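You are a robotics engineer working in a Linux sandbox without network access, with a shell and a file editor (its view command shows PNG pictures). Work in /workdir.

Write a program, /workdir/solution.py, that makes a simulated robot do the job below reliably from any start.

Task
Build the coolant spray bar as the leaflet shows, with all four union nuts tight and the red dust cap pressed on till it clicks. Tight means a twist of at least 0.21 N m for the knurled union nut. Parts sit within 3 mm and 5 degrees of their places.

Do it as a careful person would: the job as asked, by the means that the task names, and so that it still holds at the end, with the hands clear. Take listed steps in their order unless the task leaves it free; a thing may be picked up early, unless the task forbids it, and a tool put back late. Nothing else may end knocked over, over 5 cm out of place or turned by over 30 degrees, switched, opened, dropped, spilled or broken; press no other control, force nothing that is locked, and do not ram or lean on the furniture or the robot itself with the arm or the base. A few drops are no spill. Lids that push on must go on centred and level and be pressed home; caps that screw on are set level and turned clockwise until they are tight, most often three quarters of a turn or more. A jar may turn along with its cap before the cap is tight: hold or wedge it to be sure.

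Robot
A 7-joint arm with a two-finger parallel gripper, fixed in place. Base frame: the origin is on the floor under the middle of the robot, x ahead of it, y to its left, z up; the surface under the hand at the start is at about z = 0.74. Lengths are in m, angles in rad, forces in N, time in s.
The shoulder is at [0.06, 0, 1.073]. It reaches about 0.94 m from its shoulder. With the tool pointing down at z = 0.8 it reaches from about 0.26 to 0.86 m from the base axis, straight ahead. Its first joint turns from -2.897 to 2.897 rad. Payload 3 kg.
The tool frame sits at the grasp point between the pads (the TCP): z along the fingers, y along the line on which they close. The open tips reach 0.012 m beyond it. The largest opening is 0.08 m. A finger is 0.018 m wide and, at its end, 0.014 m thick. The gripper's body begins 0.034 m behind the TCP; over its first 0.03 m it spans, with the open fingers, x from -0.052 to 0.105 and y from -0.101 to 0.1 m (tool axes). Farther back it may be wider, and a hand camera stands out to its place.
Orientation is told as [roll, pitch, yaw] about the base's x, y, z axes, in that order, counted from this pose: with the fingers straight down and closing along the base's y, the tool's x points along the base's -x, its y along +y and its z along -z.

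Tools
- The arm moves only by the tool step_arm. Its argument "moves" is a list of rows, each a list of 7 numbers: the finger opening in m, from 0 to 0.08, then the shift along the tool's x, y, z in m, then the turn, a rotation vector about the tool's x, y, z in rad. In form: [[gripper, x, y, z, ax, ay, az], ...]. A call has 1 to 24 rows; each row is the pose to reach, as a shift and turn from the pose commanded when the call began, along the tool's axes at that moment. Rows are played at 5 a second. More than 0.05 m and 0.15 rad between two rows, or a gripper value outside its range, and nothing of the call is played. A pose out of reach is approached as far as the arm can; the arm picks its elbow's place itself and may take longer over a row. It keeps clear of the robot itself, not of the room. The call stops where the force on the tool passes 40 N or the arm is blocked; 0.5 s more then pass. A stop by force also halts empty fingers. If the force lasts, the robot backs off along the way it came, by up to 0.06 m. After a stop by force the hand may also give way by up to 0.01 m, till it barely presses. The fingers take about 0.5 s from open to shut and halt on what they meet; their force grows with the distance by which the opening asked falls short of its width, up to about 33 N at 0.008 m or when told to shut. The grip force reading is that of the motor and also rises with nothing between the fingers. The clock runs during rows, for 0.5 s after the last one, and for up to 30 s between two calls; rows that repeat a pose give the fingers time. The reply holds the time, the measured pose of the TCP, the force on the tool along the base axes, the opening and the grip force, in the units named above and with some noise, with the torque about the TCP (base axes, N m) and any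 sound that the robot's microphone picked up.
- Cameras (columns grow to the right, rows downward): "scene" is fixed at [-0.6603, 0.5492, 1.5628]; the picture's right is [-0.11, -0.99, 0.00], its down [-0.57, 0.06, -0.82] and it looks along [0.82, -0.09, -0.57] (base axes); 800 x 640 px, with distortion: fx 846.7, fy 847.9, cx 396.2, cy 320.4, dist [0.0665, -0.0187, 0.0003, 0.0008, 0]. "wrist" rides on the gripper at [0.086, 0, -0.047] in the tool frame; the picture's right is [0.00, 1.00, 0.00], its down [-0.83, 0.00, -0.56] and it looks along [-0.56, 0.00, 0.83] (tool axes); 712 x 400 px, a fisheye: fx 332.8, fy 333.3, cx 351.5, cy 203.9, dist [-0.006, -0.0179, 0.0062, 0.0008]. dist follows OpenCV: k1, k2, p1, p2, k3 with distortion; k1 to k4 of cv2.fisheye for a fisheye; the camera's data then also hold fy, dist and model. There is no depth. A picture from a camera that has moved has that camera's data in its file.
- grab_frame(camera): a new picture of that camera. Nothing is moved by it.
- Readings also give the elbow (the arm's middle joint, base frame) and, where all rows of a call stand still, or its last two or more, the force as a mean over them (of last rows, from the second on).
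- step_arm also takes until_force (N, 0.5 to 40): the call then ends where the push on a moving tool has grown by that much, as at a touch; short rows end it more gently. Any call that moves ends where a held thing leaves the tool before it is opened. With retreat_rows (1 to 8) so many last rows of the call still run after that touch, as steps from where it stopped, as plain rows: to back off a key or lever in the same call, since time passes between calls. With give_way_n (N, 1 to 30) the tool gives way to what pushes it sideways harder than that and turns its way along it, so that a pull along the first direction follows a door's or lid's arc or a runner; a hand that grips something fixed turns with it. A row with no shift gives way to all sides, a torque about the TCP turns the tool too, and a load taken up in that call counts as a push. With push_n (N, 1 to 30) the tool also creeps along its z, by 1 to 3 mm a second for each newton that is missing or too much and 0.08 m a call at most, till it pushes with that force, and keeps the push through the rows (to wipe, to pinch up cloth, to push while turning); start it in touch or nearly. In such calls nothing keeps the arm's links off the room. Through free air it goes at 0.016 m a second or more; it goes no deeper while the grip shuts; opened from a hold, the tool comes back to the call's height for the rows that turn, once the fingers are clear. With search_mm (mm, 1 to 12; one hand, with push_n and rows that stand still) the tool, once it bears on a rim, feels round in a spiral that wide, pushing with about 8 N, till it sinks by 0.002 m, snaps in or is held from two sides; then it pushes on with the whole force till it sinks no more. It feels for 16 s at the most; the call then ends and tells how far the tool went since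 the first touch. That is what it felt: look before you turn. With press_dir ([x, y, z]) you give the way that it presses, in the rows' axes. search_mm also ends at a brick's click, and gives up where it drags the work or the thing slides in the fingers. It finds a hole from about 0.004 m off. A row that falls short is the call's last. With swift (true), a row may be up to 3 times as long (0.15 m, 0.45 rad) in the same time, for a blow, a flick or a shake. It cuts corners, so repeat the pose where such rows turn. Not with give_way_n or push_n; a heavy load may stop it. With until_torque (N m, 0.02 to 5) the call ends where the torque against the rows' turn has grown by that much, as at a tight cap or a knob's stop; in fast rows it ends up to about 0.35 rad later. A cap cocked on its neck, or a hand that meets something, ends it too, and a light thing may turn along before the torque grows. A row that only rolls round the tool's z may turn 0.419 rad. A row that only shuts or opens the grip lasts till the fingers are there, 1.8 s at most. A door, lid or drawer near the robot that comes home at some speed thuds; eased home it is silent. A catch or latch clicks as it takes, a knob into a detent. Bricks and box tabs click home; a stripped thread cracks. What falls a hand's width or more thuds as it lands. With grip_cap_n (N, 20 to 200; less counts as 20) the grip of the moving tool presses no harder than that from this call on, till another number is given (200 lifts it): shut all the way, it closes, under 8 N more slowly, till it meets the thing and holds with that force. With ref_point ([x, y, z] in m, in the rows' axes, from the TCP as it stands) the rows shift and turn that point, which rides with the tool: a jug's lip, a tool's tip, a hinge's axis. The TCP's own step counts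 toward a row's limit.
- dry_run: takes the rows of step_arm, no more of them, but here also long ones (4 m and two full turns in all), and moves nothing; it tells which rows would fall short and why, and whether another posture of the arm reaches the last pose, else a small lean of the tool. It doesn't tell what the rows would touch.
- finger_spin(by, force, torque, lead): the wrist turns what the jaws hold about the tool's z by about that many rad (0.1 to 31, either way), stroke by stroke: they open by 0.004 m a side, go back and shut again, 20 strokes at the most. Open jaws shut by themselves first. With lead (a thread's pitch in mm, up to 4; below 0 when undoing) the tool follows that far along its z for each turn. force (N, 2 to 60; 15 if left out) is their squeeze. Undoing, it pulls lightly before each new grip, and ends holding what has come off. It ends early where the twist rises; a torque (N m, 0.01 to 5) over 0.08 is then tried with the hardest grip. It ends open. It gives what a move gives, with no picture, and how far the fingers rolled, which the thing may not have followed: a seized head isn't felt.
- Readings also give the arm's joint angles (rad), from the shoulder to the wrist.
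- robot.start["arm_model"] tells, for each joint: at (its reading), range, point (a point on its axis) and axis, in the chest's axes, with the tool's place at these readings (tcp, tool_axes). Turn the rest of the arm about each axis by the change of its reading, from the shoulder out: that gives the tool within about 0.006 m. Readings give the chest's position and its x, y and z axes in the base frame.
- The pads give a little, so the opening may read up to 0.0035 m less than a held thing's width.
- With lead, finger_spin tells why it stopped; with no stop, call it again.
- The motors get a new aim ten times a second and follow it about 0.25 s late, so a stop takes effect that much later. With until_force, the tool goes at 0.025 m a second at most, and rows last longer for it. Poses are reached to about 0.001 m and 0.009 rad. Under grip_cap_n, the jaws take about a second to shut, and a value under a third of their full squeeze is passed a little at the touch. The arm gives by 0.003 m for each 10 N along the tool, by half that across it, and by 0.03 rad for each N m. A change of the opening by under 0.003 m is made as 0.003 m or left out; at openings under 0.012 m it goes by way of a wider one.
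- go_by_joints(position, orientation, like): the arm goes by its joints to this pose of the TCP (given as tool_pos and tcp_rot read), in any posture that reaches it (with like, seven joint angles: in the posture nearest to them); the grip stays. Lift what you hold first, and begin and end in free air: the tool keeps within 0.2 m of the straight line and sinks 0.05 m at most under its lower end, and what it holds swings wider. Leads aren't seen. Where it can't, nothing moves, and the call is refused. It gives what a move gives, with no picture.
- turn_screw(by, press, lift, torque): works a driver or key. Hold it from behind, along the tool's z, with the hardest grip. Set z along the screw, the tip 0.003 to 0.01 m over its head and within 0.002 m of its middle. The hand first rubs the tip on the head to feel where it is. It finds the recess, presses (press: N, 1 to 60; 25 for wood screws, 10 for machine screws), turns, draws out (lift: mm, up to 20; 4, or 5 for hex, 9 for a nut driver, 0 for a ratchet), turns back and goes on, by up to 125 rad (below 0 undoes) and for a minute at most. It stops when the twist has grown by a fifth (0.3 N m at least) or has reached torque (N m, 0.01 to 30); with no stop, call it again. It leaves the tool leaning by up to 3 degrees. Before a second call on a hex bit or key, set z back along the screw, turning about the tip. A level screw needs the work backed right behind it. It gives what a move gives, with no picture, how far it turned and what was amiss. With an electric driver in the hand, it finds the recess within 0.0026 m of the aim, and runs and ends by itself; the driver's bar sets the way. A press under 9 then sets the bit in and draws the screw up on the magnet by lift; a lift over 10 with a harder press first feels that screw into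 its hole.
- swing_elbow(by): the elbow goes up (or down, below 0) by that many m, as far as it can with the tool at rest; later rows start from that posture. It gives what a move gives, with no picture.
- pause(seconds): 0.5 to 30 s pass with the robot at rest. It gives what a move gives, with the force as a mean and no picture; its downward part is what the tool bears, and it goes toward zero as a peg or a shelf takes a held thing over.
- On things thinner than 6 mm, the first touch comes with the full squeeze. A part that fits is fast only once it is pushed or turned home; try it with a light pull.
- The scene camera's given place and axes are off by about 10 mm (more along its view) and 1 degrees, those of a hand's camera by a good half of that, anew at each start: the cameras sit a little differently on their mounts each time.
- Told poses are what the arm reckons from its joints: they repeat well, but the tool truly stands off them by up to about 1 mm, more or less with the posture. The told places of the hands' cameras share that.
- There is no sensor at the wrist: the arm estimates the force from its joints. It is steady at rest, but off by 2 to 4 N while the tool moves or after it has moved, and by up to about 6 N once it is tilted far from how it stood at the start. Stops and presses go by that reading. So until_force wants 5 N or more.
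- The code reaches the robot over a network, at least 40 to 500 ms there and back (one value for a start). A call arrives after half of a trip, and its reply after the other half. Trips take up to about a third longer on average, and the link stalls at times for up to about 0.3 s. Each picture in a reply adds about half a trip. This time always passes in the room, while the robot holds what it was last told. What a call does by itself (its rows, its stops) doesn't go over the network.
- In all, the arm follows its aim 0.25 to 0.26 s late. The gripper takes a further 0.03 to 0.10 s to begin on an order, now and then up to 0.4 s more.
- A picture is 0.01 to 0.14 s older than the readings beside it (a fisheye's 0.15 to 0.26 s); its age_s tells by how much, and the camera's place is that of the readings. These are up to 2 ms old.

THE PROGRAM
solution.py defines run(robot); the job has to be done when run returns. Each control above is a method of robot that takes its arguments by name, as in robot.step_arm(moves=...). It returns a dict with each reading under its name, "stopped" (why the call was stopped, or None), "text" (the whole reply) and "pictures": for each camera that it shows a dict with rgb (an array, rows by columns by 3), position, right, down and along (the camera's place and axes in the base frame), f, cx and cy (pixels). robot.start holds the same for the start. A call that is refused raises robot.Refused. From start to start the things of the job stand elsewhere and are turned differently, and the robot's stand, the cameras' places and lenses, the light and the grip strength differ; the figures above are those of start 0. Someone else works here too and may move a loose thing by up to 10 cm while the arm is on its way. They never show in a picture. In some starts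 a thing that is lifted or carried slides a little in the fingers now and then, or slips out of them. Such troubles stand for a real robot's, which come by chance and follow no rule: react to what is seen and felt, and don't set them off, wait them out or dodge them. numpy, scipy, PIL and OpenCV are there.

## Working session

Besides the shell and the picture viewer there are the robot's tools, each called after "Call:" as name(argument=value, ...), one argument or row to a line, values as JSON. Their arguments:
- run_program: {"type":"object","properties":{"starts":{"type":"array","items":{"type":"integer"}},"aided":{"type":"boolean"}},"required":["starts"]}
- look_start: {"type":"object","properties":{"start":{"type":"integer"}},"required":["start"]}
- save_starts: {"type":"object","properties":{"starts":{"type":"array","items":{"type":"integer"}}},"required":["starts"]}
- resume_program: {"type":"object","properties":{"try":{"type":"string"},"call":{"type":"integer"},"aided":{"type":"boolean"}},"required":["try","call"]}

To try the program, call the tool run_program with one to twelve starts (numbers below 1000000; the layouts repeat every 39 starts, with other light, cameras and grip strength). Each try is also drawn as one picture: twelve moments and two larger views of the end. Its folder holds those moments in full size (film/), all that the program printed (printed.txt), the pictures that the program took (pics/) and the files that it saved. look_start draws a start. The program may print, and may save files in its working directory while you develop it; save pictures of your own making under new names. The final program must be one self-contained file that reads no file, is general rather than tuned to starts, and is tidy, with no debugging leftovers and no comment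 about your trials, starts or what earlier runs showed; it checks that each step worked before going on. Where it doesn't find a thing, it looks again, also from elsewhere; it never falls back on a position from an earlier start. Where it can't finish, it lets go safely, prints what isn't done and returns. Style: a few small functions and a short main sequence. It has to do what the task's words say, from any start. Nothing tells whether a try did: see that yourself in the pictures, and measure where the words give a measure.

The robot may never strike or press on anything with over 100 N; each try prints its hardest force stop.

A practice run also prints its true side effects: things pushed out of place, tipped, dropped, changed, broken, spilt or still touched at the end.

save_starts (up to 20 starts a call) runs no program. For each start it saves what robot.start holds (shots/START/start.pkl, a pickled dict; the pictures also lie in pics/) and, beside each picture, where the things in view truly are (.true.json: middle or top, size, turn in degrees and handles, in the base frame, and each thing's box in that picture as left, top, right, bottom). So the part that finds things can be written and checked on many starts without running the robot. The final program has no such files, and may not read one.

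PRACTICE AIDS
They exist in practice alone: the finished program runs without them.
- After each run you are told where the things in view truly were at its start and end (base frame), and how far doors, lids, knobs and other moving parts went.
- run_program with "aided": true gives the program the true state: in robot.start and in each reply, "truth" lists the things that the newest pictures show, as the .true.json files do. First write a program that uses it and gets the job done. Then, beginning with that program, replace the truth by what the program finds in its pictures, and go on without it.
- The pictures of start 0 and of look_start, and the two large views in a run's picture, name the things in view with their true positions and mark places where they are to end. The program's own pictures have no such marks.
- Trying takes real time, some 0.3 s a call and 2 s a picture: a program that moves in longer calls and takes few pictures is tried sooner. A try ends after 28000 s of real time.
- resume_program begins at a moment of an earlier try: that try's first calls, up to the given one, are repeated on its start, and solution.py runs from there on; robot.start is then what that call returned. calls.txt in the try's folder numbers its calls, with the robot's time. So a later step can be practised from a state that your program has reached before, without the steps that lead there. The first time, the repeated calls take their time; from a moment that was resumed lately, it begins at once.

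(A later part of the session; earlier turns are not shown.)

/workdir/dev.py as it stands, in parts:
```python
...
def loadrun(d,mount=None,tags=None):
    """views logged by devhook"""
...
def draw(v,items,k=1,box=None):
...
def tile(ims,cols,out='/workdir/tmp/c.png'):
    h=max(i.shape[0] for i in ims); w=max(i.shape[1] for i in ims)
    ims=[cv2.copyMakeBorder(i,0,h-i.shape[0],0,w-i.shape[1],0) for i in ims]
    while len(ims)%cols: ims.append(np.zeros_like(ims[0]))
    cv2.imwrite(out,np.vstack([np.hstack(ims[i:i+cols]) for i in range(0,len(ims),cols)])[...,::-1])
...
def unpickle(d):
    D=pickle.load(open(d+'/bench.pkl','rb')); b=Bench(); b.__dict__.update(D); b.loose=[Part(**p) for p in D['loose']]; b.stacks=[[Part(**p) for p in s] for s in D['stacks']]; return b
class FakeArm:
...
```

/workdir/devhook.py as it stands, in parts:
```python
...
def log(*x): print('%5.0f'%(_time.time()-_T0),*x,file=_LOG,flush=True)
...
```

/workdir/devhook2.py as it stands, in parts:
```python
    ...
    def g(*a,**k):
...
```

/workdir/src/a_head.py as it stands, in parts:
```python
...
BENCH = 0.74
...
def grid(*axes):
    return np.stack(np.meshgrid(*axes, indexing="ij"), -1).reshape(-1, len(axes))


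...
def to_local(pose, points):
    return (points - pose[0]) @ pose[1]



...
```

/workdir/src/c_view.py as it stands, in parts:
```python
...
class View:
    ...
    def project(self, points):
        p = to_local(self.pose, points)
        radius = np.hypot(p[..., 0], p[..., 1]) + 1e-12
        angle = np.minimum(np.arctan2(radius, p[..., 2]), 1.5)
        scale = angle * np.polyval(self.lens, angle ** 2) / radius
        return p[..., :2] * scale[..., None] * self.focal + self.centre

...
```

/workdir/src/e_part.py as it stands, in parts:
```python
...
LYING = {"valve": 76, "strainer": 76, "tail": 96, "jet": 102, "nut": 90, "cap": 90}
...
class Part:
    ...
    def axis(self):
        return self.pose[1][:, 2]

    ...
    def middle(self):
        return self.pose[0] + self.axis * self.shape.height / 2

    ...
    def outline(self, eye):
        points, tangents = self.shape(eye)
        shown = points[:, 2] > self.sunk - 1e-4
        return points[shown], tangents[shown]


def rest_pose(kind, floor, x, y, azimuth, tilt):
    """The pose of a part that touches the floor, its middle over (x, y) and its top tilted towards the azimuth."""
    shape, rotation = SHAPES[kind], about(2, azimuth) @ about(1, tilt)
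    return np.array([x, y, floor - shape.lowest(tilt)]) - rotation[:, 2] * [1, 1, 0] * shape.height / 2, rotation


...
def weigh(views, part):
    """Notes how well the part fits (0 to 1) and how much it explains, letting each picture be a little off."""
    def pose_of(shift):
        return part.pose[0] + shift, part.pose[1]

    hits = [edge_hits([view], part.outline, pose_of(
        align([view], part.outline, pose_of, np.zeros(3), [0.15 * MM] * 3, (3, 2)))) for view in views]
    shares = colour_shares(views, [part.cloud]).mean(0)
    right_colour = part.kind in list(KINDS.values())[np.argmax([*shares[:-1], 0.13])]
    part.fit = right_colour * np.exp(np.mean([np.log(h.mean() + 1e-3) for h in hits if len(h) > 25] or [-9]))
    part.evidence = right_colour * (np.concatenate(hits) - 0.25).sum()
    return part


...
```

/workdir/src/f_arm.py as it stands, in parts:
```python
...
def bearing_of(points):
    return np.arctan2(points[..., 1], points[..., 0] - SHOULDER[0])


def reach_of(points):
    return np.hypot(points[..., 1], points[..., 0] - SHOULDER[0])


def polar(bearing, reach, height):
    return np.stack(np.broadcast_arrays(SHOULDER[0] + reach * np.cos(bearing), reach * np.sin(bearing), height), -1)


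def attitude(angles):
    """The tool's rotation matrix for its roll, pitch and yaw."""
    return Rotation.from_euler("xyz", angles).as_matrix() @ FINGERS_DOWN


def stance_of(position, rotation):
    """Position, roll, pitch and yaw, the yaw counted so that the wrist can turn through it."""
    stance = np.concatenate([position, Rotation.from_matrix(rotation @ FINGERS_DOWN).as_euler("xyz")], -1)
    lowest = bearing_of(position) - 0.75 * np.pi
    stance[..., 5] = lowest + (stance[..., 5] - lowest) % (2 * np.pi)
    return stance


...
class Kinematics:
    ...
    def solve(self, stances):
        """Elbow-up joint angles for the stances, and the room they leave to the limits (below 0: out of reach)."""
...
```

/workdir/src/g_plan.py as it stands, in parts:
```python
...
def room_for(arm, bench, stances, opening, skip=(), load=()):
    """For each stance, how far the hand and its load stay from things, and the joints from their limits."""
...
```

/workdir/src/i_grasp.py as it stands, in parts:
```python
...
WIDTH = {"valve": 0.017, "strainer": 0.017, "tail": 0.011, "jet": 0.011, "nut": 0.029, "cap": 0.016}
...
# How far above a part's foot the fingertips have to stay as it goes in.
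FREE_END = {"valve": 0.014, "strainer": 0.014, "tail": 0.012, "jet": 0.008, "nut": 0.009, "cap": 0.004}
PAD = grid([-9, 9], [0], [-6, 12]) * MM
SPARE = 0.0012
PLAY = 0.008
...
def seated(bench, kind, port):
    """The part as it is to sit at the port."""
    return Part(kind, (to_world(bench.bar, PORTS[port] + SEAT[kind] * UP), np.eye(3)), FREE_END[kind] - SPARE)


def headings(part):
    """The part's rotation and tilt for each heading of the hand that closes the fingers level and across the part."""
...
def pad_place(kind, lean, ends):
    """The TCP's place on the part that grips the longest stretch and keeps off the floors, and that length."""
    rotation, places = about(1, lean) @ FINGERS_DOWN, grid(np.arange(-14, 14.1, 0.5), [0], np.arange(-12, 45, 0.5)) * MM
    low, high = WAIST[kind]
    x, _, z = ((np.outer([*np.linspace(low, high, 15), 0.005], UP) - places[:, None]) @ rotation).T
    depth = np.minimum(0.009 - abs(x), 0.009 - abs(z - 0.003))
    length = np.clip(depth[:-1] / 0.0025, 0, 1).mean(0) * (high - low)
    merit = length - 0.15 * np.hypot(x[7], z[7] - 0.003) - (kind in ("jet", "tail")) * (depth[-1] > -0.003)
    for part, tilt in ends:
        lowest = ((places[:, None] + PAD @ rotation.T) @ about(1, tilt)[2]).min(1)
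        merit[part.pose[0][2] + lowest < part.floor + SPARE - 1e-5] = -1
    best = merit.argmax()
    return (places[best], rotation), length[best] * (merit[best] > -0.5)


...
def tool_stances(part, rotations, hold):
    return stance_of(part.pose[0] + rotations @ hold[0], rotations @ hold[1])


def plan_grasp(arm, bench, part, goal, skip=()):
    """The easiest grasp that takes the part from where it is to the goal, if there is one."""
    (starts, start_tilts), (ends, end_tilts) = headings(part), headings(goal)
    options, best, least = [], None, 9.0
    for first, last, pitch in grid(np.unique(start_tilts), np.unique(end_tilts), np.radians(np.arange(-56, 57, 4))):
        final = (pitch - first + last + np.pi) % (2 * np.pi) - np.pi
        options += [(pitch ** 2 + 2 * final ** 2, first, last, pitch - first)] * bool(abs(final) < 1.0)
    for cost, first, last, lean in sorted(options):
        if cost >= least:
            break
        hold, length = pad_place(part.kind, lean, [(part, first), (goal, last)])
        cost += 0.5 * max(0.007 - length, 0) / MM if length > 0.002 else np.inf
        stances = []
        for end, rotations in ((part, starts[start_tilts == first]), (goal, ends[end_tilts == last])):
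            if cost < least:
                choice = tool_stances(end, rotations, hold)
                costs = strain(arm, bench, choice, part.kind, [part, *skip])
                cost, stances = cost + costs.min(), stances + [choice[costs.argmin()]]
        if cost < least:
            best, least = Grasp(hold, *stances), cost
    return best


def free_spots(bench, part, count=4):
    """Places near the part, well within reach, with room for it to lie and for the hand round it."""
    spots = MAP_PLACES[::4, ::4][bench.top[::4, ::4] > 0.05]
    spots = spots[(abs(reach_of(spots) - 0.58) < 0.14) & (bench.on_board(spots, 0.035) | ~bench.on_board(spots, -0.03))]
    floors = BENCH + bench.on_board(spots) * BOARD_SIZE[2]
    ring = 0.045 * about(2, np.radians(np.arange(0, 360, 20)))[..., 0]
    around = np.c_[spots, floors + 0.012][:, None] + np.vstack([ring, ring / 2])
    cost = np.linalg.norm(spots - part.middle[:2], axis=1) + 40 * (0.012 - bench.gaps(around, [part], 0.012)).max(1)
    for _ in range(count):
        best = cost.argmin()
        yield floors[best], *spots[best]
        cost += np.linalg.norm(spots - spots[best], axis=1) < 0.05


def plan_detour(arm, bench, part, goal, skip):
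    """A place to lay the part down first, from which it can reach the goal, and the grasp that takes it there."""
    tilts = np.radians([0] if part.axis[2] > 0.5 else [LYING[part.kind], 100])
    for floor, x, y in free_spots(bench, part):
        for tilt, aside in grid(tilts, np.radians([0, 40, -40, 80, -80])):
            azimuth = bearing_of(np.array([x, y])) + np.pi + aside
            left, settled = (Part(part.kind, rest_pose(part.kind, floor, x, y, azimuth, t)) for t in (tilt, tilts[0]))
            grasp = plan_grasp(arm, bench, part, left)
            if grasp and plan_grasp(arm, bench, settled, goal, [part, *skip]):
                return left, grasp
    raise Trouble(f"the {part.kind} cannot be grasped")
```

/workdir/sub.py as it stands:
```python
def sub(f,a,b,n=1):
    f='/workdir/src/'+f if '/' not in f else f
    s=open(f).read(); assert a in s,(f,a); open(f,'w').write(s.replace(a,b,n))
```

View /workdir/tmp/c.png

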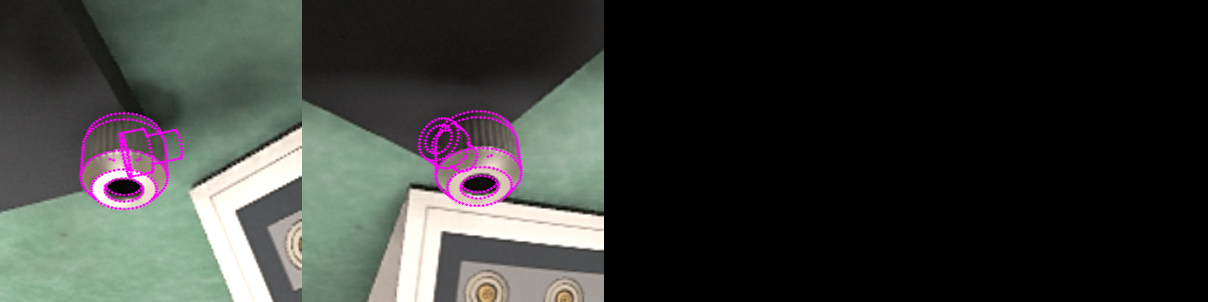

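```bash
cd /workdir && python3 - <<'E'
from sub import sub
sub('e_part.py','''    part.fit = right_colour * np.exp(np.mean([np.log(h.mean() + 1e-3) for h in hits if len(h) > 25] or [-9]))
''','''    expected = [0.7 * len(part.outline(to_local(part.pose, view.pose[0]))[0]) for view in views]
    part.fit = right_colour * np.prod([h.sum() / max(len(h), n) for h, n in zip(hits, expected)]) ** (1 / len(views))
''')
E
cat > tmp/t15.py <<'E'
import sys; sys.path.insert(0,'/workdir')
from dev import *
arm=FakeArm(); b=unpickle('runs/014_start1'); b.loose=[]; boards=b.boards
for kind in ('jet','tail','nut','cap','valve'):
    part=Part(kind,rest_pose(kind,BENCH,.45,-.2,np.pi-.4,np.radians(LYING[kind]))); goal=seated(b,kind,1); print(kind)
    (S,T),(E,U)=headings(part),headings(goal)
    for k in (0,1):
      for pitch in ((36,40,44,48,52,56) if k==0 else (-20,-24,-28,-32)):
        lean=np.radians(pitch)-T[k]; hold,length=pad_place(kind,lean,[(part,T[k]),(goal,0)])
        st=tool_stances(part,S[k:k+1],hold); g,r=room_for(arm,b,st,WIDTH[kind]+PLAY); st2=tool_stances(goal,E,hold); g2,r2=room_for(arm,b,st2,WIDTH[kind]+PLAY)
        print('  ',pitch,round(np.degrees(lean)),'len %.1f'%(length*1e3),(hold[0]*1e3)[[0,2]],'pick gap %.1f room %.2f'%(g[0]*1e3,r[0]),'place n',(g2>.0003).sum(),'room>.15',(r2>.15).sum())
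E
python3 tmp/t15.py
```

```text
jet
   36 -66 len 1.4 [-11.   21.5] pick gap -1000.0 room -1.00 place n 0 room>.15 9
   40 -62 len 1.3 [-11.  22.] pick gap -1000.0 room -1.00 place n 6 room>.15 9
   44 -58 len 1.6 [-11.  22.] pick gap -1000.0 room -1.00 place n 11 room>.15 13
   48 -54 len 1.6 [-11.   22.5] pick gap -1000.0 room -1.00 place n 11 room>.15 12
   52 -50 len 1.5 [-11.  23.] pick gap -1000.0 room -1.00 place n 11 room>.15 12
   56 -46 len 2.4 [-10.5  23. ] pick gap -1000.0 room -1.00 place n 11 room>.15 12
   -20 82 len 6.9 [10. 19.] pick gap -1000.0 room 0.15 place n 0 room>.15 12
   -24 78 len 5.7 [10.  19.5] pick gap -1000.0 room 0.02 place n 1 room>.15 12
   -28 74 len 2.8 [10.5 20.5] pick gap -1000.0 room -1.00 place n 7 room>.15 13
   -32 70 len 1.5 [11. 21.] pick gap -1000.0 room -1.00 place n 13 room>.15 13
tail
   36 -60 len 8.0 [-9.5 26.5] pick gap -1000.0 room -1.00 place n 10 room>.15 11
   40 -56 len 7.6 [-9.5 27. ] pick gap -1000.0 room -1.00 place n 12 room>.15 13
   44 -52 len 8.2 [-9.  26.5] pick gap -1000.0 room -1.00 place n 11 room>.15 12
   48 -48 len 7.9 [-9. 28.] pick gap -1000.0 room -1.00 place n 11 room>.15 12
   52 -44 len 7.6 [-9. 27.] pick gap -1000.0 room -1.00 place n 12 room>.15 13
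   56 -40 len 8.3 [-8.5 28. ] pick gap -1000.0 room -1.00 place n 12 room>.15 13
   -20 76 len 14.2 [ 8.5 25. ] pick gap 1.4 room 0.16 place n 7 room>.15 13
   -24 72 len 12.9 [ 8.5 24.5] pick gap -1000.0 room 0.04 place n 13 room>.15 13
   -28 68 len 10.4 [ 9. 26.] pick gap -1000.0 room -1.00 place n 14 room>.15 14
   -32 64 len 9.6 [ 9. 26.] pick gap -1000.0 room -1.00 place n 15 room>.15 15
nut
   36 -54 len 7.0 [-4.  23.5] pick gap -1000.0 room -1.00 place n 9 room>.15 13
   40 -50 len 6.7 [-3. 24.] pick gap -1000.0 room -1.00 place n 11 room>.15 12
   44 -46 len 6.9 [-2.5 24. ] pick gap -1000.0 room -1.00 place n 11 room>.15 12
   48 -42 len 7.1 [-1.5 24. ] pick gap -1000.0 room -1.00 place n 12 room>.15 13
   52 -38 len 6.9 [-1. 24.] pick gap -1000.0 room -1.00 place n 13 room>.15 14
   56 -34 len 6.7 [-0.5 24. ] pick gap -1000.0 room -1.00 place n 16 room>.15 17
   -20 70 len 6.7 [ 7. 22.] pick gap 7.6 room 0.16 place n 2 room>.15 13
   -24 66 len 6.6 [ 6.  22.5] pick gap -1000.0 room 0.03 place n 14 room>.15 14
   -28 62 len 6.7 [ 5.5 23. ] pick gap -1000.0 room -1.00 place n 16 room>.15 16
   -32 58 len 7.1 [ 5. 23.] pick gap -1000.0 room -1.00 place n 18 room>.15 18
cap
   36 -54 len 7.5 [-7.5 18.5] pick gap -1000.0 room -1.00 place n 11 room>.15 12
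   40 -50 len 6.9 [-7.5 19. ] pick gap -1000.0 room -1.00 place n 12 room>.15 12
   44 -46 len 6.8 [-7.5 19. ] pick gap -1000.0 room -1.00 place n 13 room>.15 13
   48 -42 len 6.8 [-7.5 19. ] pick gap -1000.0 room -1.00 place n 13 room>.15 13
   52 -38 len 7.3 [-7. 19.] pick gap -1000.0 room -1.00 place n 14 room>.15 14
   56 -34 len 7.3 [-7. 19.] pick gap -1000.0 room -1.00 place n 17 room>.15 17
   -20 70 len 11.5 [ 7. 17.] pick gap -1000.0 room 0.15 place n 14 room>.15 14
   -24 66 len 10.0 [ 7.5 17.5] pick gap -1000.0 room 0.03 place n 15 room>.15 15
   -28 62 len 8.7 [ 7.5 18. ] pick gap -1000.0 room -1.00 place n 16 room>.15 16
   -32 58 len 8.3 [ 7.5 18. ] pick gap -1000.0 room -1.00 place n 18 room>.15 18
valve
   36 -40 len 3.7 [-4. 29.] pick gap -1000.0 room -1.00 place n 12 room>.15 13
   40 -36 len 3.5 [-4. 29.] pick gap -1000.0 room -1.00 place n 13 room>.15 14
   44 -32 len 3.6 [-3.5 29. ] pick gap -1000.0 room -1.00 place n 16 room>.15 17
   48 -28 len 3.4 [-3.5 29. ] pick gap -1000.0 room -1.00 place n 17 room>.15 17
   52 -24 len 3.3 [-3.5 29. ] pick gap -1000.0 room -1.00 place n 18 room>.15 18
   56 -20 len 3.9 [-3.  28.5] pick gap -1000.0 room -1.00 place n 19 room>.15 19
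   -20 56 len 5.7 [ 4.5 28.5] pick gap -1000.0 room 0.13 place n 18 room>.15 18
   -24 52 len 6.0 [ 3.5 28.5] pick gap -1000.0 room 0.01 place n 18 room>.15 18
   -28 48 len 5.1 [ 3.5 29. ] pick gap -1000.0 room -1.00 place n 19 room>.15 19
   -32 44 len 4.6 [ 3.5 29. ] pick gap -1000.0 room -1.00 place n 18 room>.15 18
```

```bash
cd /workdir && cat > tmp/t16.py <<'E'
import sys; sys.path.insert(0,'/workdir')
from dev import *
arm=FakeArm(); print(arm.kinematics.limits)
H=np.arange(-180,180,15)
for pitch,z in ((50,.755),(-26,.755),(0,.755),(25,.755),(-50,.815),(70,.815)):
    print('pitch',pitch,'heading',H[0],'..')
    for r in (.36,.42,.5,.58,.66,.74,.8,.86,.92):
        st=stance_of(np.tile(polar(.6,r,z),(24,1)),attitude(grid([0],[np.radians(pitch)],np.radians(H)+.6)))
        q,room=arm.kinematics.solve(st); print('  %.2f'%r,''.join('.' if x<.15 else str(min(9,int(x*10))) for x in room))
E
python3 tmp/t16.py | pr -3 -t -w 130
```

```text
[[-2.8623 -1.7279 -2.8623  0.1047 -2.8623    0.92 ........................	      pitch -50 heading -180 ..
 [ 2.8623  1.7279  2.8623  3.0369  2.8623  pitch 0 heading -180 ..		      	0.36 543............223456765
pitch 50 heading -180 ..		     0.36 22...2222222222222222222	      	0.42 543......2.....245678766
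  0.36 ....34566788888766543...		     0.42 42...2444444444444444444	      	0.50 532......3.....367899876
  0.42 ....55678999999987655...		     0.50 52...2566666666666666666	      	0.58 531......4.....499999876
  0.50 ....789999888889999872..		     0.58 52...2579999999999999997	      	0.66 ..........2...29998764..
  0.58 ...3999877655567789993..		     0.66 52...2579999999999999997	      	0.74 ..........41.148876.....
  0.66 ...998765.......567895..		     0.74 52...2566666666666666666	      	0.80 ..........43236765......
  0.74 ...7764...........46773.		     0.80 22...2222.......22222222	      	0.86 .........4544454........
  0.80 23.553.............35543		     0.86 ........................	      	0.92 ........................
  0.86 3..2.................233		     0.92 ........................	      pitch 70 heading -180 ..
  0.92 ........................		   pitch 25 heading -180 ..		      	0.36 ...234578999999987543...
pitch -26 heading -180 ..		     0.36 ....13444455555444431...	      	0.42 ...3467899999999987642..
  0.36 543.....2.......13444455		     0.42 ....555566677766655552..	      	0.50 ...5689998766678999862..
  0.42 532......2.....255556676		     0.50 112277788999999988777421	      	0.58 ...8999865.....5689991..
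  0.50 532......42...2477789876		     0.58 32.799999999999999999743	      	0.66 ...99875.........57892..
  0.58 531......143234799999986		     0.66 4..579887776667778899865	      	0.74 ...8764...........46782.
  0.66 53......2465456899887766		     0.74 5..357654.......45677777	      	0.80 ...653.............356..
  0.74 .......24676667777654...		     0.80 5..134.............45566	      	0.86 .1.4.................4.1
  0.80 .......45566666554......		     0.86 3......................3	      	0.92 ........................
  0.86 ..........13331.........		     0.92 ........................
```

```bash
cd /workdir && python3 - <<'E'
from sub import sub
sub('i_grasp.py','"jet": 0.008, "nut": 0.009','"jet": 0.0072, "nut": 0.009')
sub('i_grasp.py','SPARE = 0.0012','SPARE = 0.001')
sub('i_grasp.py','(depth[-1] > -0.003)','(depth[-1] > -0.0024)')
sub('i_grasp.py','np.arange(-56, 57, 4)','np.arange(-40, 57, 4)')
sub('i_grasp.py','* bool(abs(final) < 1.0)','* bool(-1.0 < final < 1.35)')
sub('i_grasp.py','pitch ** 2 + 2 * final ** 2','pitch ** 2 + (2 if final < 0 else 1.2) * final ** 2')
sub('i_grasp.py','np.radians([0, 40, -40, 80, -80])','np.radians([75, -75, 40, -40, 105, -105, 0])')
sub('i_grasp.py','+ np.pi + aside','+ aside')
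sub('i_grasp.py','abs(reach_of(spots) - 0.58) < 0.14','abs(reach_of(spots) - 0.56) < 0.12')
E
python3 tmp/t13.py | grep -v ports
```

```text
   2s strainer1 t0 8/8; jet3 t102 r0.70 DETOUR 0/0 d0.06
   4s strainer3 t180 r0.56 DETOUR 52/-28 d0.01; tail0 t0 4/4; nut3 t90 r0.79 DETOUR 0/0 d0.12
   23s valve0 t0 4/4; tail0 t0 -8/-8; jet1 t0 -20/-20; nut0 t0 36/36; nut1 t180 r0.78 DETOUR -28/52 d0.52
   21s tail0 t0 24/24; nut3 t180 r0.67 DETOUR -28/52 d0.09
   2s tail0 t96 r0.48 DETOUR 4/4 d0.03; jet3 t102 52/-50
   40s valve0 t76 -8/68; strainer2 t0 8/8; tail0 t96 -24/72; nut2 t90 r0.79 FAIL; nut3 t90 r0.83 DETOUR 24/24 d0.26
   4s tail0 t0 -4/-4; nut1 t0 32/32; nut2 t90 r0.84 DETOUR 36/36 d0.19; nut3 t90 r0.57 DETOUR 0/0 d0.07
   2s jet2 t102 r0.67 DETOUR 8/8 d0.07; jet3 t102 -28/74; cap0 t0 8/8
   15s valve0 t76 52/-24; strainer3 t0 -20/-20; jet2 t102 -28/74; jet3 t102 r0.71 DETOUR 4/4 d0.15; nut0 t0 -4/-4; nut3 t0 32/32; cap0 t0 -20/-20
   38s valve0 t76 r0.57 FAIL; strainer3 t76 r0.69 DETOUR 24/24 d0.08; tail0 t96 -24/72; cap0 t90 r0.82 DETOUR -12/-12 d0.15
   2s valve0 t0 8/8; strainer2 t76 -20/56; strainer3 t76 -20/56; jet3 t102 -28/74; nut2 t0 -12/-12; nut3 t0 -12/-12; cap0 t90 -28/62
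   11s valve0 t0 8/8; strainer3 t76 -24/52; tail0 t0 -4/-4; jet1 t0 -12/-12; jet3 t102 r0.63 DETOUR 20/20 d0.07; nut0 t0 -12/-12; nut3 t0 -20/-20
   26s valve0 t76 20/-56; strainer1 t0 8/8; tail0 t96 r0.70 DETOUR 4/4 d0.09; jet3 t102 -28/74; nut2 t0 -8/-8; cap0 t90 r0.88 FAIL
   4s nut1 t0 44/44; nut2 t0 -4/-4; nut3 t90 r0.82 DETOUR 32/32 d0.16; cap0 t0 40/40
   30s strainer2 t76 r0.61 FAIL; strainer3 t76 -24/52; jet3 t0 -12/-12; nut2 t0 4/4; nut3 t0 -12/-12
```

```bash
cd /workdir && cat > tmp/t17.py <<'E'
import sys; sys.path.insert(0,'/workdir')
from dev import *
ims=[]
for d,kind,r in (('runs/014_start10','nut',.79),('runs/015_start14','valve',.57),('runs/015_start5','cap',.88),('runs/015_start9','strainer',.61)):
    b=unpickle(d); p=min([p for p in b.loose if p.kind==kind and p.axis[2]<.9],key=lambda p:abs(reach_of(p.middle)-r))
    print(p.middle,'axis rel bearing',np.degrees(np.arctan2(p.axis[1],p.axis[0])-bearing_of(p.middle)).round())
    L=[json.loads(l)['tag'] for l in open(d+'/views.jsonl')]
    tags=sorted({t for t in L if t[0]=='i'},key=lambda t:np.linalg.norm(np.float64(t.split()[1:])-p.middle[:2]))
    ims+=[draw(v,[(p.outline,p.pose) for p in b.loose]+[(board_outline,x) for x in b.boards],1.5,(*v.project(p.middle),110)) for v in loadrun(d,tags=tags[:1])[:2]]
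tile(ims,4)
E
python3 tmp/t17.py
```

```text
[ 0.8457 -0.0288  0.755 ] axis rel bearing -52.0
[0.3302 0.5036 0.7484] axis rel bearing -193.0
[0.9239 0.1915 0.7487] axis rel bearing 17.0
[0.3729 0.5293 0.7484] axis rel bearing -191.0
```

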